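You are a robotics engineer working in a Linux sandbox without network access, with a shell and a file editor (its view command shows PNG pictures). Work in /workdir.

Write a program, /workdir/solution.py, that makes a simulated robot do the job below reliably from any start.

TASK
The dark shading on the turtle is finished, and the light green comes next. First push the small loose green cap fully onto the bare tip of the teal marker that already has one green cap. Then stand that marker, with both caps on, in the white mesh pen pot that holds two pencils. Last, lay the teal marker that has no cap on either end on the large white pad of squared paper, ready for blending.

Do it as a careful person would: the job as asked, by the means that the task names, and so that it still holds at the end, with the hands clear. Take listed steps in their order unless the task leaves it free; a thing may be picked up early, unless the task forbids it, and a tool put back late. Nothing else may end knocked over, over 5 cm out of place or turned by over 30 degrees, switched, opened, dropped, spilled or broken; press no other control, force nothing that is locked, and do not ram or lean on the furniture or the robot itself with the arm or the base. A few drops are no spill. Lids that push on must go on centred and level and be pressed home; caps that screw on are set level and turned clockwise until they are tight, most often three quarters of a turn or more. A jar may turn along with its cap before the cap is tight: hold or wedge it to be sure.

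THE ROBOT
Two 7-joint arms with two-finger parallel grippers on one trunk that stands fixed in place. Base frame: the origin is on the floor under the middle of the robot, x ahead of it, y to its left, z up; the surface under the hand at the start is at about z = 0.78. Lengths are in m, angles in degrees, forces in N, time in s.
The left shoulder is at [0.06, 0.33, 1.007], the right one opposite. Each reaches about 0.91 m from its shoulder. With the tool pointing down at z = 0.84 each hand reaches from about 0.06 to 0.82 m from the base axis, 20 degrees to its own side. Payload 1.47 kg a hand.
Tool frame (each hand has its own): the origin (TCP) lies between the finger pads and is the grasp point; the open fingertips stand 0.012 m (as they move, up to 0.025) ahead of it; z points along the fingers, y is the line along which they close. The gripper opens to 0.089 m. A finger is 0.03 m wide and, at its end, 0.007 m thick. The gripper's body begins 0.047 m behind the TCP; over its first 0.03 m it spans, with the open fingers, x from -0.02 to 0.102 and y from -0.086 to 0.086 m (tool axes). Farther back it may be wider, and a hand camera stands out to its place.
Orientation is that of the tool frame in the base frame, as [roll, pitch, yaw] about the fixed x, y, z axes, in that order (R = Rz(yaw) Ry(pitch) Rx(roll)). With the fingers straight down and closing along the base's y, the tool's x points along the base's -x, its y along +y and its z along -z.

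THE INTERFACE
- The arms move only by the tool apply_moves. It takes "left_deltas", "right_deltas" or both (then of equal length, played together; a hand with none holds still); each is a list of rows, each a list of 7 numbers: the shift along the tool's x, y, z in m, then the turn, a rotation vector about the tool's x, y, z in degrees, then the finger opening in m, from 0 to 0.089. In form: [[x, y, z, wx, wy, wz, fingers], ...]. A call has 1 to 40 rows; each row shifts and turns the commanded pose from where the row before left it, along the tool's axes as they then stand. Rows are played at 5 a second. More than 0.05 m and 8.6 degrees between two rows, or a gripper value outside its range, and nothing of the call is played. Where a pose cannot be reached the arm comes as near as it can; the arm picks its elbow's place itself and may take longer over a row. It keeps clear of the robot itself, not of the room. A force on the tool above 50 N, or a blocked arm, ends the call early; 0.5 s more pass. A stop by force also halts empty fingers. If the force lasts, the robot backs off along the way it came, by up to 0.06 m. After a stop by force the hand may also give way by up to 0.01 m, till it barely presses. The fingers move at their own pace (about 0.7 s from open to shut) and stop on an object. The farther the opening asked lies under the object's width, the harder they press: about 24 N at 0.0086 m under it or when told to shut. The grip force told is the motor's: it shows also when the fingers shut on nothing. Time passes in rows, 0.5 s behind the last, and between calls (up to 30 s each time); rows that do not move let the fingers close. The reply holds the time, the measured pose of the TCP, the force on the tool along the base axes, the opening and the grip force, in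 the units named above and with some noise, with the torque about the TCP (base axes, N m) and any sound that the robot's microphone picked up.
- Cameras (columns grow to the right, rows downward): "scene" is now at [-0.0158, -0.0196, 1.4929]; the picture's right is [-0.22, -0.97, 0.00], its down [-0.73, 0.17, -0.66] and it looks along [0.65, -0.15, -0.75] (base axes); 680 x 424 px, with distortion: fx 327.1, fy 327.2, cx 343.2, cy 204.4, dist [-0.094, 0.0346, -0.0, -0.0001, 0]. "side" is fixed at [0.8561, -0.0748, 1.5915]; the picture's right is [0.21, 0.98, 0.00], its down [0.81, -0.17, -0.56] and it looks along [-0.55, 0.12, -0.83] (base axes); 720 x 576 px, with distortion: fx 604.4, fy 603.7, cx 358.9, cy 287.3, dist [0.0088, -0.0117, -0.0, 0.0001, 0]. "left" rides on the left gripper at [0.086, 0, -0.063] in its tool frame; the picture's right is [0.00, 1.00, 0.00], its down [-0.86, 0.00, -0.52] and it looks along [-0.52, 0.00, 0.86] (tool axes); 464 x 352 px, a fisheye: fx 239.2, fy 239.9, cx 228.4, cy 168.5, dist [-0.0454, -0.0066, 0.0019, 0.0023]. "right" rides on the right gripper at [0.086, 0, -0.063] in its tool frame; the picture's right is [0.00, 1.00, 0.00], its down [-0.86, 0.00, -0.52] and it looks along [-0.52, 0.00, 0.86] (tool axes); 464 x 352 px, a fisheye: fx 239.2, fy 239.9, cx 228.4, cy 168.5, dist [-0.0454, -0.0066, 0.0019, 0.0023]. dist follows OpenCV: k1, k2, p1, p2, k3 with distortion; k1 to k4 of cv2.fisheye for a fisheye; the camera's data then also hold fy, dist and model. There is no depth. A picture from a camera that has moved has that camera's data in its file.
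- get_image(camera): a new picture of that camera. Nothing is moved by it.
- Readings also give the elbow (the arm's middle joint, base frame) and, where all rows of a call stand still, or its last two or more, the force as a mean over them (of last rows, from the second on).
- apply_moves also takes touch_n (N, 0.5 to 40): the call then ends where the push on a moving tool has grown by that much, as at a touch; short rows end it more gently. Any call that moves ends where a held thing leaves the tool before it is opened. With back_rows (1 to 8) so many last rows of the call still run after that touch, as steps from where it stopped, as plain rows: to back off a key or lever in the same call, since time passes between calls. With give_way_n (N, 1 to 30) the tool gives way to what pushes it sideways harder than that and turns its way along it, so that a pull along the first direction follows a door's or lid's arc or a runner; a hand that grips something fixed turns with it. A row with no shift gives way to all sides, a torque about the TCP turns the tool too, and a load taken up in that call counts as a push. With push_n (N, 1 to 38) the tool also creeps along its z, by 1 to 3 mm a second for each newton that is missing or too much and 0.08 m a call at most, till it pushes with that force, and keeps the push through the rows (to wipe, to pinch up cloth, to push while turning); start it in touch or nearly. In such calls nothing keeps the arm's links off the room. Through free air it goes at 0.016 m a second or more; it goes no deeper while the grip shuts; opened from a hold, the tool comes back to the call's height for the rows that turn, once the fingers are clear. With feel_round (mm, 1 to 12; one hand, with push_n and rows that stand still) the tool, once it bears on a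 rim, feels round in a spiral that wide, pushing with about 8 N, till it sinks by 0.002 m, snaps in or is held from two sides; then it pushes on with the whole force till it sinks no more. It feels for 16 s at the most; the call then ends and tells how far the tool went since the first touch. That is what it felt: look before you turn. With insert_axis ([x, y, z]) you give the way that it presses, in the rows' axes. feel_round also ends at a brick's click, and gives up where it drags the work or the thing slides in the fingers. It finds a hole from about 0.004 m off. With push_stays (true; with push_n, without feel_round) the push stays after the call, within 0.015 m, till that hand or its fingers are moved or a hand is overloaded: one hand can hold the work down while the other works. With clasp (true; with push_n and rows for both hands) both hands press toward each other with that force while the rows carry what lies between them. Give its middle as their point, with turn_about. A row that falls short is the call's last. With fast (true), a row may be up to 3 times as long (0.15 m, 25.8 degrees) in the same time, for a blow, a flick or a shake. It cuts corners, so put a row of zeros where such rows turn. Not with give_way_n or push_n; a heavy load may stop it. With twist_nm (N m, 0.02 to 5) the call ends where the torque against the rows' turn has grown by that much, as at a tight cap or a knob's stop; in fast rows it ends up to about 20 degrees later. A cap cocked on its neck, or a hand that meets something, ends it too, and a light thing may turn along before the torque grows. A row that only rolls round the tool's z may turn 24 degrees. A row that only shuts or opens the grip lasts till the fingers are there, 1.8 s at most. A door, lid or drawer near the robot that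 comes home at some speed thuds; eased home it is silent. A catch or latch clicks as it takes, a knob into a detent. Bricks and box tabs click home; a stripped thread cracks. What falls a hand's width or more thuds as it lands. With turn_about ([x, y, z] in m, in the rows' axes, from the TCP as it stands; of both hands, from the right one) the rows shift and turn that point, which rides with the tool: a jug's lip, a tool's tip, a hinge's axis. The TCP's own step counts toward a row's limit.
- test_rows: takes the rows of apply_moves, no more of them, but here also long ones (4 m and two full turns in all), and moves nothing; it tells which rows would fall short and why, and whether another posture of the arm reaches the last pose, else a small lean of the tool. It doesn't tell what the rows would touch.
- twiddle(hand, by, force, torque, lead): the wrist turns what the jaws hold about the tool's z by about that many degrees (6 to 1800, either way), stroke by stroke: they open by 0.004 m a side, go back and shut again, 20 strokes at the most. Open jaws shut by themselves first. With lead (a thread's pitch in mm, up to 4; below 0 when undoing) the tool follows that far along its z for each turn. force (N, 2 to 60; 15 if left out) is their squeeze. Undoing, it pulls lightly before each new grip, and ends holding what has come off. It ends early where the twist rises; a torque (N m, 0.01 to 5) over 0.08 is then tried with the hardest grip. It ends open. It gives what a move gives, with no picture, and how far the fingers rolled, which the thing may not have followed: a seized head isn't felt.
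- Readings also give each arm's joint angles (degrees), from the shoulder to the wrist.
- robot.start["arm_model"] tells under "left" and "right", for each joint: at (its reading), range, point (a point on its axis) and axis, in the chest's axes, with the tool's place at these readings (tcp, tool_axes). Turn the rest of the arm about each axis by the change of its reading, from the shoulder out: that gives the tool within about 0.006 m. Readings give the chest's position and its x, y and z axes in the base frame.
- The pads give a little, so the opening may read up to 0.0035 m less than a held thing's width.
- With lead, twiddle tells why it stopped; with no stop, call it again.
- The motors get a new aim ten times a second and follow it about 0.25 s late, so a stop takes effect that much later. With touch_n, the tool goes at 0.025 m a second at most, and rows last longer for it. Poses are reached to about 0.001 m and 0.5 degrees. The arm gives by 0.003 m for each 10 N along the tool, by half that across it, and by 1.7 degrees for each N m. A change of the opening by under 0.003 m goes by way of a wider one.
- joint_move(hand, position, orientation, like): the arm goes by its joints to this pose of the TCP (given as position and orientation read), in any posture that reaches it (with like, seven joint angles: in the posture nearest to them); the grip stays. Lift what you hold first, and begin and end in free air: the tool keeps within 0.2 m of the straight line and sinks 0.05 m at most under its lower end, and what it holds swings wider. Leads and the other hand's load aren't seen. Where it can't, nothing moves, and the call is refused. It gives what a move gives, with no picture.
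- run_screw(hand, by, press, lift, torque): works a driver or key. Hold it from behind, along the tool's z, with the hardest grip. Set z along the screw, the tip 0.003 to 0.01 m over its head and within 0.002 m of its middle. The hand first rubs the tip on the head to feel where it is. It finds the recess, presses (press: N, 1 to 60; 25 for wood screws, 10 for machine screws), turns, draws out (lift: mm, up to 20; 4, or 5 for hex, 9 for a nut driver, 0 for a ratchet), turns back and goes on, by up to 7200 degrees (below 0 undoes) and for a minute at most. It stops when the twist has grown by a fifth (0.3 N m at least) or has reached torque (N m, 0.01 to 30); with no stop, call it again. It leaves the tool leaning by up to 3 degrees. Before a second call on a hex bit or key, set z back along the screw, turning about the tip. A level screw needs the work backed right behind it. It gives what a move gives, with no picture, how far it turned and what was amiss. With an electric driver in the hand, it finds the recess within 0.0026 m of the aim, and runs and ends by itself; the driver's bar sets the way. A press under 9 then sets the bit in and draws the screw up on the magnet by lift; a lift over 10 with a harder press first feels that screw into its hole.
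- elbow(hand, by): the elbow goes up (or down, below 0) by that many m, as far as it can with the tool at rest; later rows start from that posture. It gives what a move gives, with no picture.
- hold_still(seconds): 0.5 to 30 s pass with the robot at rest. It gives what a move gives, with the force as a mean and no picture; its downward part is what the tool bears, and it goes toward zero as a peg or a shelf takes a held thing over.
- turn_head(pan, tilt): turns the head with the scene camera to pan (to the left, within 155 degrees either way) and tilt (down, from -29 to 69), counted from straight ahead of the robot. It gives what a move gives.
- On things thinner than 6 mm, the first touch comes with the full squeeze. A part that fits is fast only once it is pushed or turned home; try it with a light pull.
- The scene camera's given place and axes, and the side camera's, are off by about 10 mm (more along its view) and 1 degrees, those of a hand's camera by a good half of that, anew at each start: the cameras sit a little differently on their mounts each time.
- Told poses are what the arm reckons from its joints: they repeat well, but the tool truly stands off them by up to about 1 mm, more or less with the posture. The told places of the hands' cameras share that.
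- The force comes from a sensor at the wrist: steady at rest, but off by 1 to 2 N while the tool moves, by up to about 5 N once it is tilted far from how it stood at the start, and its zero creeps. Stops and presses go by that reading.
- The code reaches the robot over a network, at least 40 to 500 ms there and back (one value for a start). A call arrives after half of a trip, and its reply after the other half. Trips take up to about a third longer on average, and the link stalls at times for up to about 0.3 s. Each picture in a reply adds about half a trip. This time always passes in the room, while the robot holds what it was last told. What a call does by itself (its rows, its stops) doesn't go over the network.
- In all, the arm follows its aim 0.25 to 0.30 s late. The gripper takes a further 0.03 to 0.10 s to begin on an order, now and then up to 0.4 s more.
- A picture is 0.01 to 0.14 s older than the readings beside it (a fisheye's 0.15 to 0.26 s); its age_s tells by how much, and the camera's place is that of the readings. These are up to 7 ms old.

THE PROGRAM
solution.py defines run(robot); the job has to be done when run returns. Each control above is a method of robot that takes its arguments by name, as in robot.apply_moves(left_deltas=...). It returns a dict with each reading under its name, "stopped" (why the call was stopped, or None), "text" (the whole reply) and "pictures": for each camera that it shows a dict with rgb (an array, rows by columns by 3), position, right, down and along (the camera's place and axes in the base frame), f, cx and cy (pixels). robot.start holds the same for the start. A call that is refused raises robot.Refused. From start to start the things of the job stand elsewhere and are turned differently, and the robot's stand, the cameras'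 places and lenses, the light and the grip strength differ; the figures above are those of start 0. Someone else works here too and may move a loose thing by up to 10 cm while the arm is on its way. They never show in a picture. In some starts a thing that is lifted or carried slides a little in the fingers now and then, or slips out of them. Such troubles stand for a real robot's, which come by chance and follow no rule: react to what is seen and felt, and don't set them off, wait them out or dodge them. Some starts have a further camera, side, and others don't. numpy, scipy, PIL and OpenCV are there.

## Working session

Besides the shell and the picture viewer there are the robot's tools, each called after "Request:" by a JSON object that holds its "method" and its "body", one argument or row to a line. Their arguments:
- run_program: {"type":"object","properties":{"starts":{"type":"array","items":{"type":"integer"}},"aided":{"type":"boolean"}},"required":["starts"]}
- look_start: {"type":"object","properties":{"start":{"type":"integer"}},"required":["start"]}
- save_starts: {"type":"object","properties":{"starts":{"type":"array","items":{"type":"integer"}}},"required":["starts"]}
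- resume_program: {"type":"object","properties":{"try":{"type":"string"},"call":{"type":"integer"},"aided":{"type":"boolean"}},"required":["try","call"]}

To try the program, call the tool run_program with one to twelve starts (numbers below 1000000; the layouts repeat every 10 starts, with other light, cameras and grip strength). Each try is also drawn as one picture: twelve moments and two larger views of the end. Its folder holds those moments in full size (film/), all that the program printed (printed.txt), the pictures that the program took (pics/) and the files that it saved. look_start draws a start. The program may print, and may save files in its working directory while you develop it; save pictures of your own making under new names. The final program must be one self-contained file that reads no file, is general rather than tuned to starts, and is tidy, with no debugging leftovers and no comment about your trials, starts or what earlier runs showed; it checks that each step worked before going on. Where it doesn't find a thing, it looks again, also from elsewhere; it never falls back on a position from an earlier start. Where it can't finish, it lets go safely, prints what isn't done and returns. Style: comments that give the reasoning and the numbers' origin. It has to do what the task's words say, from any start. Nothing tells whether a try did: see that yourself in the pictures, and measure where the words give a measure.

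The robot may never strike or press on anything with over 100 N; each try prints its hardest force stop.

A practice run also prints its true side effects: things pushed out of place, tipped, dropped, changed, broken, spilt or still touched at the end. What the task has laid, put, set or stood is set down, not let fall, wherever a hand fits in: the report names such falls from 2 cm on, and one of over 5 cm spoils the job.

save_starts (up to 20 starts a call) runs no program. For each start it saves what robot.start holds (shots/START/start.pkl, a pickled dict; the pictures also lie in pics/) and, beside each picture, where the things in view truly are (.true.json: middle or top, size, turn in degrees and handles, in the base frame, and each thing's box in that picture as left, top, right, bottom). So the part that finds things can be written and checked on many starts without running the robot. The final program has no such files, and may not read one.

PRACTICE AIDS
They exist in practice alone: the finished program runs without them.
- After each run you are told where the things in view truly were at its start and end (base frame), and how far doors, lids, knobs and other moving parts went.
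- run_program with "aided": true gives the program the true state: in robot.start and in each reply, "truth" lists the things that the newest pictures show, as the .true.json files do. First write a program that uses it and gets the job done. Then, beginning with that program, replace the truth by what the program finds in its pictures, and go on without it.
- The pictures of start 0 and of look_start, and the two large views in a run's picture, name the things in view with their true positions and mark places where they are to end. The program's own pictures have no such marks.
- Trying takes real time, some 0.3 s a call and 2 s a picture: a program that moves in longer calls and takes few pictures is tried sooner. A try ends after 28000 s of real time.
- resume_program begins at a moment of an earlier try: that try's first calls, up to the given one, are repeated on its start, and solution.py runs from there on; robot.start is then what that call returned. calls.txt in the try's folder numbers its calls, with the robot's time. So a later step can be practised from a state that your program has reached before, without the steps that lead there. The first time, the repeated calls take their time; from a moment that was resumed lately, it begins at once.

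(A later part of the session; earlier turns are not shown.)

```bash
cd /workdir && cat src/c_things.py; cat dev/faults.py dev/f1.py dev/trace.py dev/brief.sh dev/show.py dev/ed.py
```

```text
# ---------------------------------------------------------------- the things and how they look
# Sizes were measured in calibrated close-up pictures. A marker's z axis points to its brush tip
# from the shoulder of its barrel. A cap's points from its mouth to its closed end, so a cap that
# is fully on has the same pose as its marker.

HALF = 0.0066  # barrel and caps are rounded squares, twice this across
CAP_LENGTH, BARREL_LENGTH, TIP_LENGTH = 0.035, 0.089, 0.029
POT_RADIUS, POT_HEIGHT, POT_FLOOR = 0.0395, 0.0973, 0.004  # to the middle of the rim's 4 mm wire
PENCIL_LENGTH, PENCIL_RADIUS = 0.172, 0.004
PAD_SIDE, PAD_HEIGHT = 0.188, 0.004
CARD_LENGTH, CARD_WIDTH, TURTLE = 0.208, 0.066, 0.06  # the green shell is this far from the card's middle
WORK_AREA = (0.2, -0.6), (0.84, 0.6)  # from the table's front edge to the end of the arms' reach

# Parts of a pen-like thing: (from z, to z, half width there, half width here, colour).
CAP_PARTS = [(0, CAP_LENGTH, HALF, HALF, GREEN)]
BARREL = [(-BARREL_LENGTH, 0, HALF, HALF, TEAL)]
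BRUSH_END = [(0, 0.012, 0.0047, 0.0047, TEAL), (0.012, 0.019, 0.0047, 0.0027, TEAL), (0.019, TIP_LENGTH, 0.0027, 0.0006, GREEN)]
FINE_END = [(-0.115, -0.108, 0.001, 0.0025, GREEN), (-0.108, -0.103, 0.0025, 0.0047, TEAL), (-0.103, -BARREL_LENGTH, 0.0047, 0.0047, TEAL)]
FINE_CAP = [(-BARREL_LENGTH - CAP_LENGTH, -BARREL_LENGTH, HALF, HALF, GREEN)]


def on_section(direction, half):
    """Points of a pen's section |x|^p + |y|^p = half^p: a rounded square (p = 4), but round (p = 2) toward the tips."""
    p = np.where(half < HALF, 2, 4)
    return direction * half / np.sum(np.abs(direction) ** p, -1, keepdims=True) ** (1 / p)


def spots_of(colour, view, z, step, spread=2):
    """The points of a level grid over the work area where the picture has this colour within spread steps."""
    points = Chart(*WORK_AREA, z, step).points
    return points[ndimage.maximum_filter(view.sample(points, view.colours)[..., colour], spread) > 0.4]


def mean_in_sight(values, shown, least=1):
    """The mean of the values in sight along the last axis; thinned with zeros if fewer than least are."""
    return np.sum(values * shown, -1) / np.maximum(np.sum(shown, -1), least)


class Thing:
    """Something of the job. Each kind offers guesses(), a stack of poses at which a picture might show
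    it, which are good to play degrees; score(), how well the picture bears each out, from 0 to 1, where
    sure is above what anything else on the table reaches; and study(), to take in the details."""
    middle = np.zeros(3)

    def __init__(self, name):
        self.name = name
        self.pose = None  # while its place isn't known
        self.last = None  # its pose before that
        self.clue = None  # where its middle was last, or where the head's camera saw it
        self.views = []  # the last pictures that showed it, since it was last touched
        self.clear = True  # whether these showed its details

    def balls(self):
        """Rows of x, y, z, radius that cover what of it stands in a hand's way."""
        return np.zeros((0, 4))

    def lose(self):
        if self.pose is not None:
            self.pose, self.last, self.clue, self.views = None, self.pose, apply(self.pose, self.middle), []


class Pen(Thing):
    """A marker."""
    play, sure = 4, 0.45

    def __init__(self, name, parts):
        super().__init__(name)
        self.parts = parts

    @property
    def ends(self):
        return self.parts[0][0], self.parts[-1][1]

    @property
    def middle(self):
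        return EZ * np.mean(self.ends)

    def own_balls(self):
        low, high = self.ends
        z = np.linspace(low + HALF, high - HALF, int((high - low) / 0.012) + 1)
        return np.column_stack([0 * z, 0 * z, z, 0 * z + HALF])

    def balls(self):
        return super().balls() if self.pose is None else move_balls(self.pose, self.own_balls())

    def profile(self, z):
        """Half widths and colours at these places along it."""
        start, end, wide, narrow, colour = np.array(self.parts)[np.searchsorted([part[1] for part in self.parts[:-1]], z)].T
        return wide + (narrow - wide) * (z - start) / (end - start), colour.astype(int)

    def lying(self, spots, yaws):
        return planar(spots, yaws) @ frame([0, 0, 0], EX, EY) @ shift(-self.middle)

    def guesses(self, view, table):
        poses = self.lying(spots_of(TEAL, view, table + HALF, 0.004), np.arange(0, 360, 6))
        z = np.linspace(*self.ends, 10)[1:-1]
        spine = view.sample(apply(poses, np.outer(z, EZ)), view.colours)[:, np.arange(len(z)), self.profile(z)[1]]
        return poses[spine.mean(1) > 0.35]

    def outline(self, poses, view):
        """Its outline in a view, for a stack of poses: the points and the way outward at each, in its own
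        axes, then their colours and which of them belong to its two ends."""
        eye = np.einsum("nij,ni->nj", poses[:, :3, :3], view.pose[:3, 3] - poses[:, :3, 3])[:, None]
        near = unit(eye * [1, 1, 0])
        across = np.cross(EZ, near)
        points, outward, colours = [], [], []
        z = np.linspace(self.ends[0] + 0.002, self.ends[1] - 0.002, 32)
        half, colour = self.profile(z)
        for way in (1, -1):
            normal = unit(way * across + near * HALF / np.linalg.norm(eye[..., :2], axis=-1, keepdims=True))
            # The line of sight grazes a rounded square toward the cube root of its normal.
            points.append(on_section(np.where(half[:, None] < HALF, normal, np.cbrt(normal)), half[:, None]) + np.outer(z, EZ))
            outward.append(normal + 0 * points[-1])
            colours.append(colour)
        seams = [(part[1], 1) for part, after in zip(self.parts, self.parts[1:]) if part[4] != after[4]]
        spread = np.linspace(-0.6, 0.6, 5)[:, None]
        for z, way in [(self.ends[0], -1), (self.ends[1], 1)] + seams:
            half, colour = self.profile(np.full(len(spread), z))
            # An end whose face is in sight has its outline on the far side.
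            facing = (z in self.ends) & ((eye[..., 2:] - z) * way > 0)
            points.append(on_section(np.where(facing, -near, near) + across * spread, half[:, None]) + z * EZ)
            outward.append(way * unit(np.cross(eye - points[-1], across)))
            colours.append(colour)
        piece = np.repeat(np.arange(len(colours)), [len(colour) for colour in colours])
        return np.hstack(points), np.hstack(outward), np.hstack(colours), (piece == 2) | (piece == 3)

    def score(self, poses, view, alone=True):
        """Its colours have to show inside its outline and to stop there. Each quarter of its length has
        to fit and nothing may go on beyond its ends, or one marker or cap would pass for the other;
        but not so where it isn't alone: in fingers or in the pot."""
        points, outward, colour, end = self.outline(poses, view)
        rim = apply(poses, points)
        pixels = view.project(rim)
        step = view.project(apply(poses, points + outward * 0.001)) - pixels  # for 1 mm
        blur, index = unit(step), np.arange(len(colour))
        half = self.profile(points[0, :, 2])[0]
        fit = gloss = goes_on = 0
        for margin in (0.5, 1.5, 3.5):  # mm: wide margins find it, narrow ones place it
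            inside = pick(view.colours, pixels - np.minimum(margin, half[:, None] * 1000) * step - 0.5 * blur)
            outside = pick(view.colours, pixels + margin * step + 1.5 * blur)
            fit += inside[:, index, colour] * (1 - outside[:, index, colour]) / 3
            gloss += inside[..., WHITE] / 3
            goes_on += outside[:, end][..., [TEAL, GREEN]].max(-1).mean(1) / 3
        # A point counts for the length of outline it stands for; thin tips blur away and count less.
        weight = np.linalg.norm(np.gradient(pixels, axis=1), axis=-1)
        weight = np.minimum(weight, 2 * np.median(weight, 1, keepdims=True) + 1) * half / HALF
        # Gloss turns the plastic white, which speaks neither for it nor against it.
        seen = weight * view.shows(rim + unit(view.pose[:3, 3] - rim) * 0.003) * (1 - 0.8 * gloss)
        fit = np.minimum(fit / (1 - 0.8 * gloss), 1)
        whole = mean_in_sight(fit, seen, weight.sum(1) * (0.7 if alone else 0.15) + 1)
        if not alone:
            return whole
        quarter = np.minimum(np.interp(points[0, :, 2], self.ends, [0, 4]).astype(int), 3) == np.arange(4)[:, None]
        doubt = 0.15 * weight @ quarter.T + 0.1
        quarters = ((fit * seen) @ quarter.T + 0.7 * whole[:, None] * doubt) / (seen @ quarter.T + doubt)
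        return (whole + quarters.min(1)) / 2 * (1 - goes_on)

    def study(self, view):
        """Places it exactly. Its height stays: one picture tells that worse than the table does."""
        play = [0.004, 0.004, 0.0001, 0.001, 0.001, np.radians(self.play)]
        self.pose, = fit_outlines([(self, shift(apply(self.pose, self.middle)), play)], [view])


class Cap(Pen):
    """A loose cap, which may stand or lie."""
    play, sure = 24, 0.68

    def __init__(self, name):
        super().__init__(name, CAP_PARTS)

    def guesses(self, view, table):
        return np.concatenate([self.lying(spots_of(GREEN, view, table + HALF, 0.004), np.arange(0, 180, 20)),
                               planar(spots_of(GREEN, view, table + CAP_LENGTH / 2, 0.004, 5), [0]) @ shift(-self.middle)])

    def score(self, poses, view, alone=True):
        """Lying against the turtle's shell it loses part of its outline. It makes up for that by being
        green from end to end, for which the shell alone is 6 mm too short."""
        core = (heading(np.arange(0, 360, 90))[:, None] * 0.0045 + np.outer(np.linspace(0.002, CAP_LENGTH - 0.002, 8), EZ)).reshape(-1, 3)
        solid = ramp(view.sample(apply(poses, core), view.colours)[..., GREEN].mean(1), 0.9, 0.97)
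        return super().score(poses, view, alone) * (1 + 0.25 * solid * (np.abs(poses[:, 2, 2]) < 0.1) * alone)

    def grooves(self, view):
        """How much darker thin lines are where its three grooves belong, 22 to 28 mm from the mouth,
        than at the other end. Grooves give 0.01 to 0.1, plain plastic about 0.001."""
        near = unit(apply(inverse(self.pose), view.pose[:3, 3]) * [1, 1, 0])
        z = np.linspace(0, CAP_LENGTH, 141)
        skin = on_section(near + np.cross(EZ, near) * np.linspace(-0.6, 0.6, 9)[:, None], HALF)[:, None] + np.outer(z, EZ)
        lines = ndimage.black_tophat(log_colour(view.sample(apply(self.pose, skin)))[..., 2].mean(0), 13)
        return (lines - lines[::-1])[(z > 0.0205) & (z < 0.0295)].mean()

    def study(self, view):
        """Its outline is the same from both ends; the grooves tell them apart. Seen steeply, as on a cap
        that stands, they may not show at all, but a cap hardly ever comes to stand mouth up."""
        super().study(view)
        evidence = sum(map(self.grooves, self.views)) + 0.02 * self.pose[2, 2]
        self.clear = abs(evidence) > 0.008
        if evidence < 0:
            self.pose = self.pose @ shift(EZ * CAP_LENGTH) @ turn(EY, 180)


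class Pot(Thing):
    """The pen pot: its pose is on the table under its middle, its pencils are pairs of end points in its axes."""
    middle, play, sure = EZ * POT_HEIGHT / 2, 0, 0.45
    pencils = ()

    def balls(self):
        """While its place is in doubt, the hands still keep off where it stood."""
        T = self.last if self.pose is None else self.pose
        if T is None:
            return super().balls()
        ring = heading(np.arange(0, 360, 12)) * POT_RADIUS
        wall = np.concatenate([ring + EZ * z for z in POT_HEIGHT * np.array([1, 0.7, 0.4, 0.1])])
        parts = [np.insert(wall, 3, 0.002, 1)]
        parts += [np.insert(np.linspace(*ends, 22), 3, PENCIL_RADIUS, 1) for ends in self.pencils]
        return move_balls(T, np.concatenate(parts))

    def guesses(self, view, table):
        return planar(spots_of(WHITE, view, table, 0.004, 11), [0])

    def score(self, poses, view):
        """The mesh hardly shows; the rim is a white ring and the foot a white disc."""
        ring = heading(np.arange(0, 360, 10))

        def white(radius, z):
            return view.sample(apply(poses, ring * radius + EZ * z), view.colours)[..., WHITE]

        def band(z, values):
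            return mean_in_sight(values, view.shows(apply(poses, ring * POT_RADIUS + EZ * z)), 24)

        rim = white(POT_RADIUS, POT_HEIGHT) - (white(POT_RADIUS + 0.005, POT_HEIGHT) + white(POT_RADIUS - 0.005, POT_HEIGHT)) / 2
        foot = white(POT_RADIUS - 0.001, 0.009) - white(POT_RADIUS + 0.006, 0.006)  # its wall is 9 mm high
        return np.sqrt(np.maximum(band(POT_HEIGHT, rim), 0) * np.maximum(band(0, foot), 0))

    def study(self, view):
        """Finds the red and the green pencil, which lean side by side from the floor's edge over the
        opposite rim. Keeps what it knew if they don't show well."""
        reach = POT_RADIUS - 0.0045 - PENCIL_RADIUS
        offsets, yaws = np.arange(-0.016, 0.0161, 0.002), np.arange(0, 360, 3)
        chord = np.sqrt(reach ** 2 - offsets ** 2)
        feet = np.column_stack([-chord, offsets, 0 * chord + POT_FLOOR + PENCIL_RADIUS])
        slopes = unit(np.column_stack([2 * chord, 0 * chord, POT_HEIGHT - feet[:, 2]]))
        # The mesh pales their lower parts, and their upper ends are sharpened.
        points = feet[:, None] + slopes[:, None] * np.linspace(0.04, PENCIL_LENGTH - 0.025, 16)[:, None]
        points = apply(self.pose @ planar([np.zeros(3)], yaws), points.reshape(-1, 3)).reshape(len(yaws), len(offsets), -1, 3)
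        across = np.cross(unit(points - view.pose[:3, 3]), unit(points[:, :, -1:] - points[:, :, :1]))
        stripes = [view.sample(points + unit(across) * by, view.colours) for by in (-0.002, 0.002, -0.008, 0.008)]
        # A pencil that points at the camera would fit any speck of its colour, so its seen length counts too.
        fit = (stripes[0] + stripes[1]) / 2 * (1 - (stripes[2] + stripes[3]) / 2) * ramp(np.linalg.norm(across, axis=-1, keepdims=True), 0, 0.6)
        fit = np.array([mean_in_sight(fit[..., colour], view.shows(points), 12) for colour in (RED, GREEN)])
        # Seen from the side, the offset across the pot hardly shows; small ones are likelier.
        fit -= 300 * offsets ** 2
        both = fit.max(2).sum(0)
        self.clear = both.max() > 0.6
        if self.clear:
            spin = turn(EZ, yaws[both.argmax()])
            self.pencils = [apply(spin, [feet[i], feet[i] + slopes[i] * PENCIL_LENGTH]) for i in fit[:, both.argmax()].argmax(1)]


def border(length, width):
    """Points round a level rectangle, and the way outward at each."""
    steps = np.linspace(-0.46, 0.46, 10)[:, None]
    sides = [(out, np.cross(EZ, out)) for out in (EX, EY, -EX, -EY)]
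    return (np.vstack([(out / 2 + along * steps) * [length, width, 0] for out, along in sides]),
            np.repeat([out for out, _ in sides], len(steps), 0))


def paper_edge(view, poses, points, outward, creamier):
    """How well each point lies on the edge of white paper, which may lie on other paper that is
    less creamy (creamier = 1) or more so (-1); pad and card differ by 0.04 in log(R / B)."""
    pixels = [view.project(apply(poses, points + outward * way)) for way in (-1, 1)]
    white = [pick(view.colours, at)[..., WHITE] for at in pixels]
    cream = [log_colour(pick(view.rgb, at)) @ [1, -1, 0] for at in pixels]
    return white[0] * np.maximum(1 - white[1], 0.6 * ramp(creamier * (cream[0] - cream[1]), 0.01, 0.04))


class Pad(Thing):
    """The pad: its pose is at the middle of its top, card is the pose of the turtle card in its axes."""
    play, sure = 5, 0.6
    card = None

    def guesses(self, view, table):
        return planar(spots_of(WHITE, view, table + PAD_HEIGHT, 0.012, 5), np.arange(0, 90, 10))

    def score(self, poses, view):
        """A white square of its size, with the turtle on it and with wood or creamier card round it."""
        points, outward = border(PAD_SIDE, PAD_SIDE)
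        # Wide margins find it, narrow ones place it.
        edge = np.mean([paper_edge(view, poses, points, outward * margin, -1) for margin in (0.003, 0.007, 0.013)], 0)
        edge *= view.sample(apply(poses, points * 0.7), view.colours)[..., WHITE]
        face = apply(poses, Chart((-0.08, -0.08), (0.08, 0.08), 0, 0.02).points.reshape(-1, 3))
        turtle = view.sample(face, view.colours)[..., GREEN].max(1)
        return mean_in_sight(edge, view.shows(apply(poses, points)), 30) * (0.7 + 0.3 * (turtle > 0.5))

    def study(self, view):
        """Finds the card by the turtle's shell and by its edges, in the best of the last pictures."""
        points, outward = border(CARD_LENGTH, CARD_WIDTH)
        ring = heading(np.arange(0, 360, 30))

        def score(poses, view):
            green = [view.sample(apply(poses, EX * TURTLE + ring * radius), view.colours)[..., GREEN].mean(1) for radius in (0.01, 0.019)]
            edge = paper_edge(view, poses, points, outward * 0.004, 1) + view.sample(apply(poses, points * 0.9), view.colours)[..., WHITE]
            return (green[0] - green[1]) * mean_in_sight(edge / 2, view.shows(apply(poses, points)), 36)

        best, self.card = 0.3, None
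        for view in self.views:
            shells = spots_of(GREEN, view, self.pose[2, 3], 0.005)
            poses = planar(shells[np.linalg.norm(shells - self.pose[:3, 3], axis=1) < PAD_SIDE * 0.7], np.arange(0, 360, 5)) @ shift(-EX * TURTLE)
            if len(poses):
                fit, T = climb(lambda stack: score(stack, view), poses[score(poses, view).argmax()], self.middle, EZ, 0.004, 3)
                if fit > best:
                    best, self.card = fit, inverse(self.pose) @ T
        self.clear = self.card is not None

# development only: forced drops and shifted beliefs, chosen by the start's readings
_FAULT={}
def _plan(robot):
    seed=int(abs(sum(robot.start['left_position'])+sum(robot.start['right_position'])*7)*1e4)
    return np.random.default_rng(seed+_SALT)
_move=Rig.move
def _drop_move(self,paths,step=ROW_SHIFT):
    for hand,path in paths.items():
        if hand.load and len(path)>4:
            k=_key(hand.load)+('2' if 'snap' in self.heard and _key(hand.load)=='M' else '')
            if _FAULT.get('drop')==k:
                _FAULT['drop']=None; n=max(1,int(len(path)*_FAULT['at'])); _move(self,{hand:path[:n]},step)
                _tr('PRINT FAULT drop',k,_mm(hand.load.pose[:3,3],0))
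                self.robot.apply_moves(**{hand.name+'_deltas':[[0]*6+[0.03]]*3})
                return _move(self,{hand:path[n-1:]},step)
    return _move(self,paths,step)
Rig.move=_drop_move
def _shifted(th):
    if _FAULT.get('shift')==_key(th) and th.pose is not None:
        _FAULT['shift']=None; d=heading(_FAULT['dir'])*_FAULT['far']; th.pose=shift(d)@th.pose; th.views=[]; _tr('PRINT FAULT shift',_key(th),_mm(d,0))
_pu=Job.pick_up
def _pick(self,hand,pen,then=()): _shifted(pen); return _pu(self,hand,pen,then)
Job.pick_up=_pick
_tk=Job.take
def _take(self,pen,then):
    h=_tk(self,pen,then); _shifted(self.pot if pen is self.marker else self.pad); return h
Job.take=_take
_run2=run
def run(robot):
    g=_plan(robot); _FAULT.update(drop=g.choice(_DROPS),at=g.uniform(0.1,0.9),shift=g.choice(_SHIFTS),dir=g.uniform(0,360),far=g.uniform(0.02,0.1))
    _run2(robot)
_SALT=0; _DROPS=['C','M','M2','M2','B']; _SHIFTS=['C','M','B','pad','pot']


# development only: a trace of what the program saw, beside the truth where a run is aided
import pickle as _pk, time as _time, traceback as _tb
def tdir(t,off=90):
    e=np.radians(90-t['tilt']); return heading(t['yaw']+off)*np.cos(e)+EZ*np.sin(e)
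def true_poses(truth):
    T={}
    for t in truth or []:
        if 'centre' in t: T.setdefault(t['name'],[]).append(t)
    out={}
    for k,nm in (('M','dark green marker'),('B','light green marker')):
        if nm in T:
            t=T[nm][0]; c=np.array(t['centre']); a=tdir(t)
            if k=='M' and 'dark green fine tip cap' in T and abs(t['tilt']-90)>1: a=unit(c-T['dark green fine tip cap'][0]['centre'])
            if abs(c[2]-0.786)<0.0006: c[2]=0.7865
            out[k]=frame(c+a*0.0298,a,np.cross(EZ,a) if abs(a[2])<0.99 else heading(t['yaw']))
    if 'dark green brush tip cap' in T:
        t=T['dark green brush tip cap'][0]; a=tdir(t); out['C']=frame(np.array(t['centre'])-a*0.0175+EZ*0.0005*(t['tilt']==0),a,heading(t['yaw']) if abs(a[2])>0.9 else np.cross(EZ,a))
    if 'pen pot' in T: out['pot']=shift([*T['pen pot'][0]['centre'][:2],0.78])
    if len(T.get('pencil',[]))==2:
        out['pencils']=[]
        for p in T['pencil']:
            d=tdir(dict(yaw=p['yaw'],tilt=90-p['tilt']),0); c=np.array(p['centre']); out['pencils'].append((c-d*0.086,c+d*0.086))
    if 'grid paper pad' in T: t=T['grid paper pad'][0]; out['pad']=shift([*t['centre'][:2],0.784])@turn(EZ,t['yaw'])
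    if 'turtle card strip' in T and 'corners' in T['turtle card strip'][0]:
        K=np.array(T['turtle card strip'][0]['corners']); e=max((K[1]-K[0],K[2]-K[1]),key=np.linalg.norm); out['card']=frame(K.mean(0),EZ,np.cross(EZ,e))
    return out

class _Log:
    def __init__(s,r):
        s._r=r; s.start=r.start; s.Refused=r.Refused; s.items=[('start',{},r.start)]; s.t=0; s.true=true_poses(r.start.get('truth')); s.known=dict(s.true); s.lines=[]
    def __getattr__(s,n):
        f=getattr(s._r,n)
        def g(**kw):
            rep=f(**kw); s.items.append((n,kw,rep)); s.t=rep.get('time_s',s.t)
            if n=='get_image': s.true=true_poses(rep.get('truth')); s.known.update(s.true)
            elif n!='elbow' and (rep.get('heard') or (rep.get('stopped') and 'touch_n' not in kw) or 'out of reach' in rep.get('text','')):
                tx=rep.get('text',''); _tr('!!',rep.get('heard',''),(rep.get('stopped') or '')[:90] if 'touch_n' not in kw else '',tx[tx.find('out of reach'):].split('\n')[0][:160] if 'out of reach' in tx else '')
            return rep
        return g
_L=None
def _tr(*a): _L.lines.append(f"{len(_L.items)-1} t{_L.t:.0f} "+' '.join(str(x) for x in a))
def _key(th): return 'pot' if isinstance(th,Pot) else 'pad' if isinstance(th,Pad) else 'C' if isinstance(th,Cap) else 'B' if 'without' in th.name else 'M'
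def _mm(v,d=1): return str(np.round(np.asarray(v)*1e3,d).tolist()).replace(' ','')
def _err(th):
    k=_key(th)
    if k not in _L.true or th.pose is None: return ''
    T=_L.true[k]; a=np.degrees(np.arccos(np.clip(T[:3,2]@th.pose[:3,2],-1,1)))
    return f"err{_mm(apply(th.pose,th.middle)-apply(T,th.middle))} {a:.0f}deg"
def _wrap(cls,name,after):
    f=getattr(cls,name)
    def g(self,*a,**k):
        t=_time.process_time()
        try: r=f(self,*a,**k)
        except Mishap as m:
            if cls is not Job: _tr('x',name,m)
            raise
        after(self,r,_time.process_time()-t,*a,**k); return r
    setattr(cls,name,g)
_loc=locate; _last={}
def locate(thing,*a,**k):
    r=_loc(thing,*a,**k); _last[_key(thing)]=[(round(float(x[0]),2),round(float(x[1]),2)) for x in r[:2]]; return r
_wrap(Finder,'sight',lambda s,r,t,th,v,near=None:_tr('sight',_key(th),r,str(_last[_key(th)]).replace(' ',''),_mm(apply(th.pose,th.middle),0) if r else ('TRUE '+_mm(_L.true[_key(th)][:3,3],0) if _key(th) in _L.true else ''),_err(th) if r else '','' if th.clear else 'unclear',f'cpu{t:.1f}' if t>1.5 else ''))
_wrap(Finder,'likenesses',lambda s,r,t,th,v:_tr('clue',_key(th),_last[_key(th)],[_mm(x[:2],0) for x in r[:2]],'true',_mm(apply(_L.known[_key(th)],th.middle)[:2],0) if _key(th) in _L.known else ''))
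_wrap(Finder,'still_there',lambda s,r,t,*a:None if r else _tr('still_there',r))
_wrap(Finder,'stands_in',lambda s,r,t,m,p:_tr('stands_in',r,_err(m)))
_wrap(Finder,'lies_on',lambda s,r,t,m,p:_tr('lies_on',r,_mm(apply(inverse(p.pose)@m.pose,np.outer(m.ends,EZ)),0)))
_wrap(Finder,'get_ready',lambda s,r,t:_tr('ready',round(s.rig.table,4),f'cpu{t:.1f}'))
_ch=Finder.measure_holds
def _check(self,hands,cameras=None):
    old=[h.hold for h in hands]
    ok=_ch(self,hands,cameras)
    if not ok: _tr('x hold'); return ok
    s=''
    for h,o in zip(hands,old):
        D=h.hold@inverse(o); s+=f" {_key(h.load)} slid{_mm(apply(D,EZ*0.015)-EZ*0.015)} {np.degrees(np.arcsin(D[0,2])):.1f}d {_err(h.load)}"
    if len(hands)==2:
        D=inverse(hands[0].load.pose)@hands[1].load.pose; s+=f" | miss{_mm(D[:3,3])} {np.degrees(np.arccos(min(1,D[2,2]))):.1f}d"
    _tr('hold',s); return ok
Finder.measure_holds=_check
def _felt(s,r,t,hand,path,force):
    o=s.other(hand); x=''
    if hand.load and o.load: x='gap '+_mm((inverse(o.load.pose)@hand.load.pose)[:3,3])
    _tr('feel',hand.name,force,r,'left',_mm(difference(hand.pose,path[-1])[0]),x,_L.items[-1][2].get(hand.name+'_ft_force'))
_wrap(Rig,'feel',_felt)
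_wrap(Rig,'set_fingers',lambda s,r,t,hand,o:_tr('fingers',hand.name,o,hand.width))
_wrap(Rig,'withdraw',lambda s,r,t,hand:_tr('withdraw',hand.name))
_wrap(Rig,'untangle',lambda s,r,t,hand:_tr('untangle',hand.name))
_wrap(Job,'meeting',lambda s,r,t,h,c:_tr('meeting',h.name,r and (_mm(r[0][:3,3],0),np.round(r[0][:3,2],2).tolist()),f'cpu{t:.1f}'))
_print=print
def print(*a): _tr('PRINT',*a); _print(*a)
_run=run
def run(robot):
    global _L
    _L=_Log(robot)
    try: _run(_L)
    except BaseException: _tr(_tb.format_exc()); raise
    finally:
        open('trace.txt','w').write('\n'.join(_L.lines)+'\n'); _pk.dump(_L.items,open('log.pkl','wb'))
#!/bin/bash
# usage: brief.sh RUN  -> only the notable lines of each start
cd /workdir
for d in $(ls -d runs/$1_start* | sort -V); do echo "== $d"; grep -E "PRINT|!!|^[0-9]+ t[0-9]+ x |False \[|untangle|still_there|meeting|Error|Traceback|stands_in|cpu[0-9][0-9]" $d/trace.txt | grep -v "snap stopped in row 2" | grep -v "job is done" | cut -c1-${2:-150}; done
import pickle,sys,numpy as np
L=pickle.load(open(f'/workdir/runs/{sys.argv[1]}/log.pkl','rb'))
a=int(sys.argv[2]) if len(sys.argv)>2 else 0; b=int(sys.argv[3]) if len(sys.argv)>3 else len(L)
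for i,(n,kw,r) in list(enumerate(L))[a:b]:
    if n=='get_image': print(i,'pic',kw['camera']); continue
    s=f"{i} {n[:5]} t{r['time_s']}"
    for h in('left','right'):
        if h+'_deltas' in kw or kw.get('hand')==h:
            s+=f" | {h[0]} n{len(kw.get(h+'_deltas',[]))} p{r[h+'_position']} q{np.round(r[h+'_joint angles']).astype(int).tolist()} w{r[h+'_gripper_width']} F{r.get(h+'_mean force',r[h+'_ft_force'])}"
    print(s.replace(', ',','),{k:v for k,v in kw.items() if k in('touch_n',)} or '',r.get('heard',''),(r['stopped'] or '')[:170])
def sub(path,old,new):
    p='/workdir/src/'+path; s=open(p).read()
    assert s.count(old)==1,(path,s.count(old),old[:60])
    open(p,'w').write(s.replace(old,new))
def between(path,a,b,new):
    p='/workdir/src/'+path; s=open(p).read()
    i=s.index(a); j=s.index(b,i) if b else len(s)
    open(p,'w').write(s[:i]+new+s[j:])
```

```bash
cd /workdir && cat runs/016_start23/trace.txt | cut -c1-170 | head -70; echo; grep -n "" runs/016_start28/trace.txt | cut -c1-200 | sed -n 10,60p
```

```text
3 t14 withdraw left
4 t18 withdraw right
5 t18 clue M [(0.44, 0.0), (0.24, 0.0)] ['[632.0,285.0]', '[391.0,203.0]'] true [658.0,288.0]
5 t18 clue B [(0.54, 0.0), (0.53, 0.0)] ['[391.0,196.0]', '[391.0,197.0]'] true [410.0,202.0]
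5 t18 clue C [(0.93, -0.0), (0.87, 0.0)] ['[454.0,17.0]', '[462.0,18.0]'] true [470.0,20.0]
5 t18 clue pot [(0.56, 0.0)] ['[455.0,-247.0]'] true [467.0,-246.0]
5 t18 clue pad [(0.83, 0.0), (0.46, 0.0)] ['[584.0,-1.0]', '[555.0,0.0]'] true [604.0,0.0]
17 t35 ready 0.7803 cpu8.0
19 t42 sight pot True [(0.64,0.0)] [468.0,-247.0,829.0] err[1.2,-0.8,0.3] 0deg  
22 t46 sight B True [(0.59,0.0),(0.58,0.0)] [411.0,200.0,787.0] err[1.5,-1.5,0.4] 0deg  
24 t52 withdraw left
26 t55 sight C True [(0.93,0.0),(0.41,0.0)] [471.0,19.0,798.0] err[0.5,-1.5,0.3] 0deg  
28 t60 sight M True [(0.76,0.0),(0.25,0.0)] [659.0,289.0,787.0] err[1.0,1.1,0.4] 0deg  
28 t60 PRINT FAULT shift M [16.0,65.0,0.0]
31 t67 sight M True [(0.7,-0.0),(0.3,0.0)] [657.0,286.0,787.0] err[-0.5,-1.9,0.4] 1deg  
33 t70 sight M True [(0.93,0.24),(0.23,0.09)] [659.0,289.0,787.0] err[1.1,0.3,0.5] 1deg  
35 t76 feel left 3 False left 0.7  [0.2, 0.3, 0.3]
37 t78 fingers left 0 0.0132
40 t82 sight C True [(0.97,0.46),(0.66,0.28)] [471.0,19.0,798.0] err[1.0,-0.6,0.3] 0deg  
42 t89 feel right 3 False left 1.2  [-0.3, -0.3, 0.3]
44 t91 fingers right 0 0.014
45 t93 meeting left ('[500.0,180.0,930.0]', [0.35, -0.61, 0.71]) cpu0.8
46 t95 PRINT FAULT drop C [487.0,60.0,870.0]
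48 t99 PRINT While capping the marker: the loose cap slipped out of the fingers.
50 t102 sight C True [(1.22,-0.0),(0.61,0.0)] [437.0,169.0,787.0] err[0.7,0.8,-0.1] 0deg unclear 
51 t106 withdraw left
53 t109 sight C True [(1.2,0.6),(1.2,0.61)] [438.0,166.0,787.0] err[1.5,-1.7,-0.1] 1deg unclear 
55 t114 sight C True [(1.21,0.58),(1.2,0.59)] [436.0,167.0,787.0] err[-0.2,-1.0,-0.1] 0deg  
56 t114 hold  M slid[0.1,-0.2,-2.2] -0.4d err[0.2,1.3,3.2] 1deg
58 t123 withdraw right
60 t131 feel left 2.5 True left 10.3  [0.1, 0.1, 0.5]
61 t132 fingers left 0.025 0.0252
62 t134 PRINT While capping the marker: the left hand can't take the loose cap where it is.
64 t137 sight C True [(1.18,0.0),(0.58,0.0)] [436.0,169.0,787.0] err[0.5,0.9,-0.1] 0deg unclear 
66 t142 sight C True [(1.19,0.56),(1.19,0.55)] [438.0,170.0,787.0] err[2.1,1.9,-0.1] 0deg unclear 
69 t148 sight C True [(1.21,0.57),(1.21,0.57)] [439.0,168.0,787.0] err[3.0,0.0,-0.1] 1deg unclear 
71 t151 sight M True [(0.85,-0.0),(0.31,0.0)] [440.0,40.0,787.0] err[1.2,0.2,0.4] 1deg  
73 t159 sight M True [(0.93,0.42),(0.93,0.42)] [441.0,40.0,787.0] err[2.1,0.2,0.5] 1deg  
75 t165 feel left 3 False left 0.7  [-0.2, -0.3, 0.1]
77 t167 fingers left 0 0.0136
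79 t169 hold  M slid[-0.4,-0.4,-2.5] 0.0d err[1.3,0.5,3.1] 0deg
81 t175 feel left 2.5 True left 10.8  [0.4, 0.3, 0.8]
82 t176 fingers left 0.025 0.0252
83 t178 PRINT While capping the marker: the left hand can't take the loose cap where it is.
85 t181 sight C True [(1.19,-0.0),(0.65,0.0)] [437.0,168.0,787.0] err[0.9,0.2,-0.1] 1deg unclear 
87 t184 sight C True [(1.18,0.59),(1.17,0.59)] [438.0,169.0,787.0] err[1.7,0.8,-0.1] 0deg unclear 
91 t197 sight C True [(1.18,0.58),(1.19,0.57)] [438.0,169.0,787.0] err[2.4,0.8,-0.1] 0deg unclear 
93 t200 sight M True [(0.83,-0.0),(0.3,0.0)] [439.0,40.0,787.0] err[1.0,0.6,0.4] 0deg  
95 t208 sight M True [(0.92,0.41),(0.23,0.13)] [440.0,40.0,787.0] err[1.4,0.6,0.5] 0deg  
97 t214 feel left 3 False left 0.8  [0.4, 0.5, 0.1]
99 t216 fingers left 0 0.0136
101 t218 hold  M slid[-0.8,-0.3,-1.6] -0.7d err[0.5,0.8,2.4] 1deg
103 t224 feel left 2.5 True left 10.1  [0.3, 0.2, 0.7]
104 t225 fingers left 0.025 0.0252
105 t227 PRINT While capping the marker: the left hand can't take the loose cap where it is.
106 t233 withdraw left
106 t233 withdraw right
108 t238 sight C True [(1.18,-0.0),(0.58,0.0)] [436.0,169.0,787.0] err[0.5,1.1,-0.1] 180deg unclear 
110 t244 sight C True [(1.18,0.56),(0.69,0.25)] [438.0,168.0,787.0] err[1.7,-0.4,-0.1] 2deg unclear 
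112 t254 withdraw left
114 t259 sight C True [(1.18,0.54),(1.19,0.53)] [438.0,168.0,787.0] err[2.2,-0.1,-0.1] 3deg unclear 
116 t263 sight M True [(0.81,0.0),(0.29,0.0)] [439.0,38.0,787.0] err[-0.3,-1.0,0.4] 1deg  
117 t270 withdraw right
119 t277 sight M True [(0.68,0.34),(0.39,0.07)] [439.0,40.0,787.0] err[-0.7,1.1,0.5] 0deg  
121 t279 sight M True [(0.9,0.32),(0.9,0.32)] [441.0,40.0,787.0] err[1.6,0.8,0.5] 1deg  
123 t286 feel left 3 False left 1.5  [0.3, 0.3, 0.7]
125 t288 fingers left 0 0.0136
127 t289 hold  M slid[-0.2,-0.4,-2.2] 2.3d err[1.9,0.8,3.0] 0deg
129 t295 feel left 2.5 True left 11.0  [0.4, 0.2, 1.1]
130 t296 fingers left 0.025 0.0252

10:21 t50 sight B True [(0.6,-0.0),(0.59,0.0)] [462.0,101.0,786.0] err[1.5,-1.2,-0.1] 0deg  
11:23 t53 sight C True [(0.95,0.0),(0.32,0.0)] [520.0,-82.0,797.0] err[0.5,-1.9,-0.2] 0deg  
12:25 t56 sight M True [(0.74,0.0),(0.24,0.0)] [709.0,188.0,786.0] err[1.5,-0.0,-0.1] 0deg  
13:27 t62 sight M True [(0.95,0.36),(0.29,0.11)] [708.0,188.0,786.0] err[0.6,-0.3,-0.1] 0deg  
14:29 t68 feel left 3 False left 0.9  [-0.3, -0.3, 0.1]
15:31 t70 fingers left 0 0.0135
16:33 t76 withdraw left
17:36 t85 sight C True [(0.89,0.46),(0.89,0.46)] [521.0,-81.0,797.0] err[0.5,-1.2,-0.2] 0deg  
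18:36 t85 sight pot True [(0.67,0.35)] [498.0,-146.0,828.0] err[0.8,-1.3,-0.2] 0deg  
19:38 t92 feel right 3 False left 1.0  [-0.3, 0.4, 0.9]
20:40 t94 fingers right 0 0.0135
21:41 t96 meeting left ('[420.0,180.0,930.0]', [0.0, -0.71, 0.71]) cpu0.7
22:47 t107 hold  M slid[-0.8,-0.4,0.0] -1.7d err[0.4,-0.0,-0.2] 1deg C slid[0.8,0.8,-1.0] -4.9d err[1.0,-1.1,0.0] 88deg | miss[-2.7,-2.7,61.9] 5.3d
23:50 t109 hold  M slid[-0.8,0.1,0.5] 0.1d err[-0.1,0.1,-1.0] 1deg C slid[0.8,-0.7,-0.3] -0.2d err[1.5,-1.0,0.3] 87deg | miss[-1.9,0.3,36.3] 0.5d
24:53 t111 hold  M slid[0.1,-0.1,-0.1] 0.1d err[0.2,0.1,-0.9] 1deg C slid[0.1,0.2,0.2] -1.0d err[1.5,-0.8,0.7] 85deg | miss[1.1,-0.4,34.4] 0.9d
25:55 t116 feel right 3 True left 16.3 gap [-1.8,-0.6,12.6] [0.5, -0.3, 1.0]
26:58 t155 PRINT While capping the marker: the cap didn't snap on.
27:58 t155 meeting left ('[420.0,180.0,930.0]', [0.0, -0.71, 0.71]) cpu0.8
28:61 t157 hold  M slid[-0.4,-0.0,-0.7] 0.6d err[0.5,0.1,-0.7] 1deg C slid[-0.7,0.1,0.2] 0.3d err[0.8,0.2,0.4] 82deg | miss[1.5,-0.3,59.5] 1.0d
29:64 t159 hold  M slid[-0.0,-0.2,0.3] -0.3d err[0.6,-0.1,-0.9] 1deg C slid[-0.1,-0.1,-0.3] 1.9d err[0.3,-0.2,0.3] 80deg | miss[-0.9,0.4,35.7] 2.1d
30:66 t164 feel right 3 True left 15.0 gap [-1.5,-0.4,11.8] [0.8, 0.3, 0.5]
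31:67 t167 !! snap stopped in row 2 (right hand): it sank and bears again, or is held from two sides; the com 
32:68 t169 fingers left 0.025 0.0252
33:71 t171 hold  M slid[-1.1,0.5,1.0] 3.9d err[0.3,-0.2,-2.0] 0deg
34:73 t177 withdraw left
35:74 t180 PRINT FAULT drop M2 [469.0,3.0,1047.0]
36:75 t182 !! thud, thud  
37:76 t184 PRINT While standing it in the pot: the marker with the green cap slipped out of the fingers.
38:78 t187 sight pot True [(0.66,0.0)] [498.0,-147.0,828.0] err[0.7,-2.0,-0.2] 0deg  
39:82 t197 stands_in False 
40:84 t198 sight M False [] TRUE [551.0,9.0,787.0]   
41:84 t198 withdraw left
42:85 t203 withdraw right
43:86 t203 clue M [(0.9, 0.0), (0.84, 0.0)] ['[512.0,7.0]', '[512.0,7.0]'] true [506.0,7.0]
44:88 t208 sight M True [(0.86,0.0),(0.85,-0.0)] [509.0,7.0,786.0] err[2.3,-0.8,-0.6] 178deg  
45:91 t219 sight M True [(0.94,0.43),(0.9,0.42)] [509.0,7.0,786.0] err[2.7,-0.9,-0.6] 178deg  
46:91 t219 sight pot True [(0.4,0.31)] [499.0,-146.0,828.0] err[2.2,-0.8,-0.2] 0deg unclear 
47:93 t226 feel left 3 False left 1.2  [0.0, 0.1, 0.6]
48:95 t228 fingers left 0 0.0135
49:98 t238 hold  M slid[-2.0,-0.3,-0.8] -0.1d err[2.1,-0.1,0.3] 179deg
50:99 t238 sight pot False [] TRUE [497.0,-145.0,780.0]  unclear 
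51:100 t244 withdraw left
52:102 t248 sight pot True [(0.69,0.0)] [497.0,-147.0,828.0] err[0.2,-1.8,-0.2] 0deg  
53:103 t253 withdraw right
54:105 t258 hold  M slid[-0.2,0.2,0.1] -0.1d err[1.9,0.5,0.4] 180deg
55:108 t272 feel left 2.5 True left 7.9  [-0.1, 0.0, 1.2]
56:109 t274 fingers left 0.025 0.0252
57:111 t282 withdraw left
58:113 t287 sight pot True [(0.67,0.0)] [497.0,-146.0,828.0] err[-0.3,-1.3,-0.2] 0deg  
59:113 t287 stands_in True err[1.8,-1.9,0.2] 179deg
60:115 t290 sight pad True [(0.86,0.0),(0.48,0.0)] [697.0,-9.0,784.0] err[1.0,-0.5,-0.2] 0deg  
```

```bash
cd /workdir && cat dev/replay.py dev/pics.py dev/t36.py; cut -c1-170 runs/016_start14/trace.txt | head -80
```

```text
"""Offline replay of a logged run with the version that made it; records every view with context.
usage: replay.py VERSION RUN...   -> dev/rec/RUN.pkl"""
import sys,pickle,importlib.util,os,copy,numpy as np
ver=sys.argv[1]
spec=importlib.util.spec_from_file_location('solution',f'/workdir/dev/sol_{ver}.py'); S=importlib.util.module_from_spec(spec); sys.modules['solution']=S; spec.loader.exec_module(S)
class End(BaseException): pass
class Fake:
    class Refused(Exception): pass
    def __init__(s,L): s.L=L; s.i=0; s.start=L[0][2]
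    def __getattr__(s,n):
        def g(**kw):
            s.i+=1
            if s.i>=len(s.L) or s.L[s.i][0]!=n: raise End()
            return s.L[s.i][2]
        return g
os.makedirs('/workdir/dev/rec',exist_ok=True)
S._print=lambda *a:None
look=S.Rig.look
for run in sys.argv[2:]:
    L=pickle.load(open(f'/workdir/runs/{run}/log.pkl','rb')); F=Fake(L); S._L=S._Log(F); rec=[]
    def look2(s,hand,loads=False):
        v=look(s,hand,loads)
        if hand.tint is not None:
            rec.append(dict(i=F.i,hand=hand.name,pic=L[F.i][2]['pictures'][hand.name],mount=hand.mount,tint=hand.tint,screens=v.screens,loads=loads,table=s.table,truth=L[F.i][2].get('truth'),true=dict(S._L.true),known=dict(S._L.known),
              hands={h.name:dict(pose=h.pose,joints=h.joints,load=h.load and S._key(h.load),hold=h.hold,parts=h.load and h.load.parts) for h in s.hands},caller=sys._getframe(1).f_code.co_name,
              things={S._key(t):t.pose for t in s.things}))
        return v
    S.Rig.look=look2
    try: S._run(S._L)
    except End: pass
    print(run,F.i,len(L),len(rec)); pickle.dump(rec,open(f'/workdir/dev/rec/{run}.pkl','wb'))
import pickle,sys,cv2,numpy as np
# usage: pics.py out scale cols run:i,i,... ...
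out,sc,cols=sys.argv[1],float(sys.argv[2]),int(sys.argv[3]); ims=[]
for a in sys.argv[4:]:
    run,idx=a.split(':'); L=pickle.load(open(f'/workdir/runs/{run}/log.pkl','rb'))
    P=[i for i,x in enumerate(L) if x[0]=='get_image']
    for i in idx.split(','):
        i=P[int(i[1:])] if i[0]=='p' else int(i)
        (cam,p),=L[i][2]['pictures'].items()
        im=cv2.resize(np.ascontiguousarray(np.asarray(p['rgb'])[...,::-1]),None,fx=sc,fy=sc,interpolation=cv2.INTER_CUBIC if sc>1 else cv2.INTER_AREA)
        cv2.putText(im,f'{run} {i} {cam}',(4,14),0,0.45,(0,255,255),1); ims.append(im)
H=max(i.shape[0] for i in ims);W=max(i.shape[1] for i in ims)
M=np.zeros((H*((len(ims)+cols-1)//cols),W*cols,3),np.uint8)
for k,i in enumerate(ims): M[k//cols*H:k//cols*H+i.shape[0],k%cols*W:k%cols*W+i.shape[1]]=i
cv2.imwrite(out,M)
import sys; sys.argv=['x','015']
exec(open('replay.py').read().split('look=S.Rig.look')[0])
L=pickle.load(open('/workdir/runs/015_start15/log.pkl','rb')); F=Fake(L); S._L=S._Log(F)
r0=S.Rig.route
def route(s,hand,goal):
    path,short=r0(s,hand,goal)
    if short>0.001:
        st=S.move_balls(path,hand.own_balls()); o=s.other(hand)
        print(F.i,hand.name,'short',round(short,3),'n',len(path),'q',np.round(hand.joints),np.round(hand.chain.solve([goal],hand.joints)[0][0]))
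        for nm,g in(('things',S.gaps(st,s.obstacles())),('other',S.gaps(st,o.balls([o.pose])[0])),('floor',S.lowest(st)-s.table-S.CLUTTER)): print('  ',nm,round(g.min(),3),g.argmin(),np.round(g[[0,-1]],3),np.round(path[g.argmin()][:3,3],3))
        print('   beside',np.round(S.gaps(hand.balls([hand.pose]+path),o.balls([o.pose])[0])[::6],3))
    if F.i>58: raise End()
    return path,short
S.Rig.route=route
try: S.Job(S._L).carry_out()
except End: pass
2 t5 withdraw left
3 t10 withdraw right
4 t10 clue M [(0.32, 0.0), (0.32, 0.0)] ['[697.0,250.0]', '[697.0,250.0]'] true [708.0,238.0]
4 t10 clue B [(0.45, -0.0), (0.44, 0.0)] ['[450.0,159.0]', '[450.0,157.0]'] true [460.0,152.0]
4 t10 clue C [(0.95, 0.0), (0.94, 0.0)] ['[519.0,-24.0]', '[520.0,-24.0]'] true [520.0,-30.0]
4 t10 clue pot [(0.62, 0.0)] ['[369.0,-73.0]'] true [378.0,-79.0]
4 t10 clue pad [(0.82, 0.0), (0.47, 0.0)] ['[638.0,-0.0]', '[638.0,29.0]'] true [650.0,-8.0]
16 t31 ready 0.7801 cpu8.4
18 t42 sight pot True [(0.64,0.0)] [377.0,-80.0,829.0] err[-0.8,-1.2,0.1] 0deg  
20 t46 sight B True [(0.68,0.0),(0.67,0.0)] [460.0,150.0,787.0] err[-0.3,-1.5,0.1] 0deg  
22 t50 sight C True [(0.97,-0.0),(0.6,-0.0)] [520.0,-32.0,798.0] err[-0.3,-1.8,0.1] 0deg  
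24 t54 sight M True [(0.79,0.0),(0.4,0.0)] [707.0,237.0,787.0] err[-0.4,-1.1,0.2] 0deg  
26 t60 sight M True [(0.93,0.39),(0.93,0.39)] [706.0,238.0,787.0] err[-1.8,-0.7,0.1] 0deg  
28 t68 feel left 3 False left 0.6  [0.0, 0.3, -0.2]
30 t70 fingers left 0 0.0136
33 t76 sight C True [(0.69,0.44),(0.56,0.26)] [521.0,-30.0,798.0] err[0.8,0.2,0.1] 0deg  
33 t76 sight pot True [(0.58,0.3)] [376.0,-81.0,829.0] err[-1.5,-2.2,0.1] 0deg unclear 
35 t84 feel right 3 False left 0.7  [-0.2, 0.0, -0.2]
37 t87 fingers right 0 0.0136
38 t89 meeting left ('[500.0,-80.0,890.0]', [0.48, -0.84, 0.26]) cpu0.7
40 t97 PRINT FAULT drop M [616.0,78.0,858.0]
42 t102 PRINT While capping the marker: the marker with the green cap slipped out of the fingers.
44 t104 sight M False [(0.26,0.0),(0.25,0.0)] TRUE [620.0,76.0,791.0]   
45 t111 withdraw left
46 t116 withdraw right
47 t116 clue M [(0.73, 0.0), (0.31, 0.0)] ['[577.0,120.0]', '[580.0,116.0]'] true [586.0,109.0]
50 t124 sight M True [(0.87,-0.0),(0.35,0.0)] [586.0,109.0,787.0] err[-0.0,-0.6,-2.7] 2deg  
51 t124 hold  C slid[0.4,-0.5,-0.7] -1.0d err[0.4,-0.2,1.1] 2deg
53 t136 feel right 2.5 True left 8.9  [-0.2, 0.2, 0.3]
54 t138 fingers right 0.025 0.0252
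57 t149 withdraw left
59 t157 sight M True [(0.92,0.41),(0.34,0.16)] [585.0,111.0,787.0] err[-0.9,1.2,-2.6] 2deg  
61 t164 feel right 3 True left 1.9  [-0.3, 0.2, 0.4]
64 t168 fingers right 0 0.0136
66 t171 hold  M slid[1.2,0.0,-4.0] 1.7d err[-0.1,0.2,0.8] 1deg
68 t179 feel right 2.5 True left 8.9  [-0.2, 0.0, 0.2]
69 t181 fingers right 0.025 0.0252
72 t193 withdraw right
74 t198 sight M True [(0.8,-0.0),(0.43,0.0)] [320.0,100.0,787.0] err[-0.4,-1.8,0.2] 0deg  
76 t206 sight M True [(0.91,0.4),(0.26,0.21)] [319.0,101.0,787.0] err[-1.2,-0.4,0.1] 0deg  
78 t213 feel left 3 False left 0.8  [0.4, 0.1, -0.2]
80 t216 fingers left 0 0.0132
82 t222 withdraw left
84 t227 sight C True [(0.95,-0.0),(0.3,0.0)] [320.0,41.0,798.0] err[-0.5,1.2,0.1] 0deg  
86 t231 sight C True [(0.97,0.47),(0.59,0.14)] [320.0,41.0,798.0] err[-0.7,0.9,0.1] 0deg  
89 t241 feel right 3 False left 0.5  [0.0, 0.0, 0.1]
91 t243 fingers right 0 0.0184
92 t245 fingers right 0.034 0.034
93 t247 PRINT While capping the marker: the fingers missed the loose cap.
95 t249 sight C True [(0.96,0.0),(0.96,0.0)] [321.0,41.0,798.0] err[1.4,1.2,0.1] 0deg  
97 t252 sight C True [(0.93,0.48),(0.65,0.12)] [320.0,40.0,798.0] err[0.3,0.3,0.1] 0deg  
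97 t252 sight pot False [] TRUE [378.0,-79.0,780.0]  unclear 
99 t260 feel right 3 False left 0.5  [-0.1, 0.0, -0.2]
101 t263 fingers right 0 0.0136
102 t265 meeting left ('[500.0,-80.0,890.0]', [0.48, -0.84, 0.26]) cpu0.7
108 t280 hold  M slid[-1.2,0.7,0.7] 0.6d err[-0.9,0.9,-0.7] 1deg C slid[1.2,-0.2,-0.2] -3.4d err[0.9,0.4,0.4] 4deg | miss[-1.9,-0.0,61.2] 3.5d
111 t283 hold  M slid[1.2,-0.2,-0.2] 0.2d err[-0.3,-0.7,0.0] 1deg C slid[-1.7,0.4,0.4] 4.3d err[0.4,-0.3,-0.0] 1deg | miss[1.4,0.8,34.2] 4.3d
114 t286 hold  M slid[-0.9,0.1,0.6] -0.1d err[-0.8,0.8,-0.7] 1deg C slid[-0.2,-0.5,0.0] -0.4d err[-0.3,-0.3,0.1] 1deg | miss[-0.0,-0.4,35.5] 1.0d
116 t294 feel right 3 True left 4.2 gap [-0.5,0.2,1.8] [1.2, -1.2, -0.3]
117 t298 !! snap stopped in row 2 (right hand): it sank and bears again, or is held from two sides; the com 
118 t300 fingers left 0.025 0.0252
121 t302 hold  M slid[-0.3,0.6,0.7] 0.0d err[-0.4,0.8,-1.0] 1deg
122 t310 withdraw left
124 t316 hold  M slid[0.5,-0.7,-0.6] -0.1d err[-0.3,0.7,-0.9] 0deg
125 t316 sight pot True [(0.62,0.29)] [377.0,-80.0,829.0] err[-0.8,-1.0,0.1] 0deg  
128 t332 feel right 2.5 True left 7.3  [-0.3, 0.0, 0.3]
129 t334 fingers right 0.025 0.0252
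132 t338 sight pot True [(0.62,0.0)] [379.0,-79.0,829.0] err[0.8,0.2,0.1] 0deg  
132 t338 stands_in True err[1.2,0.6,0.9] 0deg
134 t342 sight pad True [(0.86,0.0),(0.51,0.0)] [650.0,-8.0,784.0] err[0.0,0.2,0.1] 0deg  
136 t350 sight B True [(0.7,0.33),(0.72,0.31)] [460.0,152.0,787.0] err[0.5,0.4,0.2] 0deg  
138 t359 feel right 3 False left 1.2  [0.0, 0.2, -0.1]
140 t361 fingers right 0 0.0132
141 t363 PRINT FAULT shift pad [37.0,91.0,0.0]
143 t366 hold  B slid[0.8,0.4,-1.2] 1.1d err[-0.0,1.8,2.2] 1deg
144 t366 sight pad False [(0.56,0.0),(0.45,0.0)] TRUE [650.0,-8.0,784.0]   
144 t366 sight pot False [] TRUE [378.0,-79.0,780.0]   
145 t374 withdraw right
147 t379 sight pad True [(0.82,0.0),(0.5,0.0)] [650.0,-8.0,784.0] err[0.3,-0.0,0.1] 0deg  
149 t384 sight pad True [(0.85,0.41),(0.51,0.25)] [650.0,-8.0,784.0] err[-0.2,-0.3,0.1] 0deg  
```

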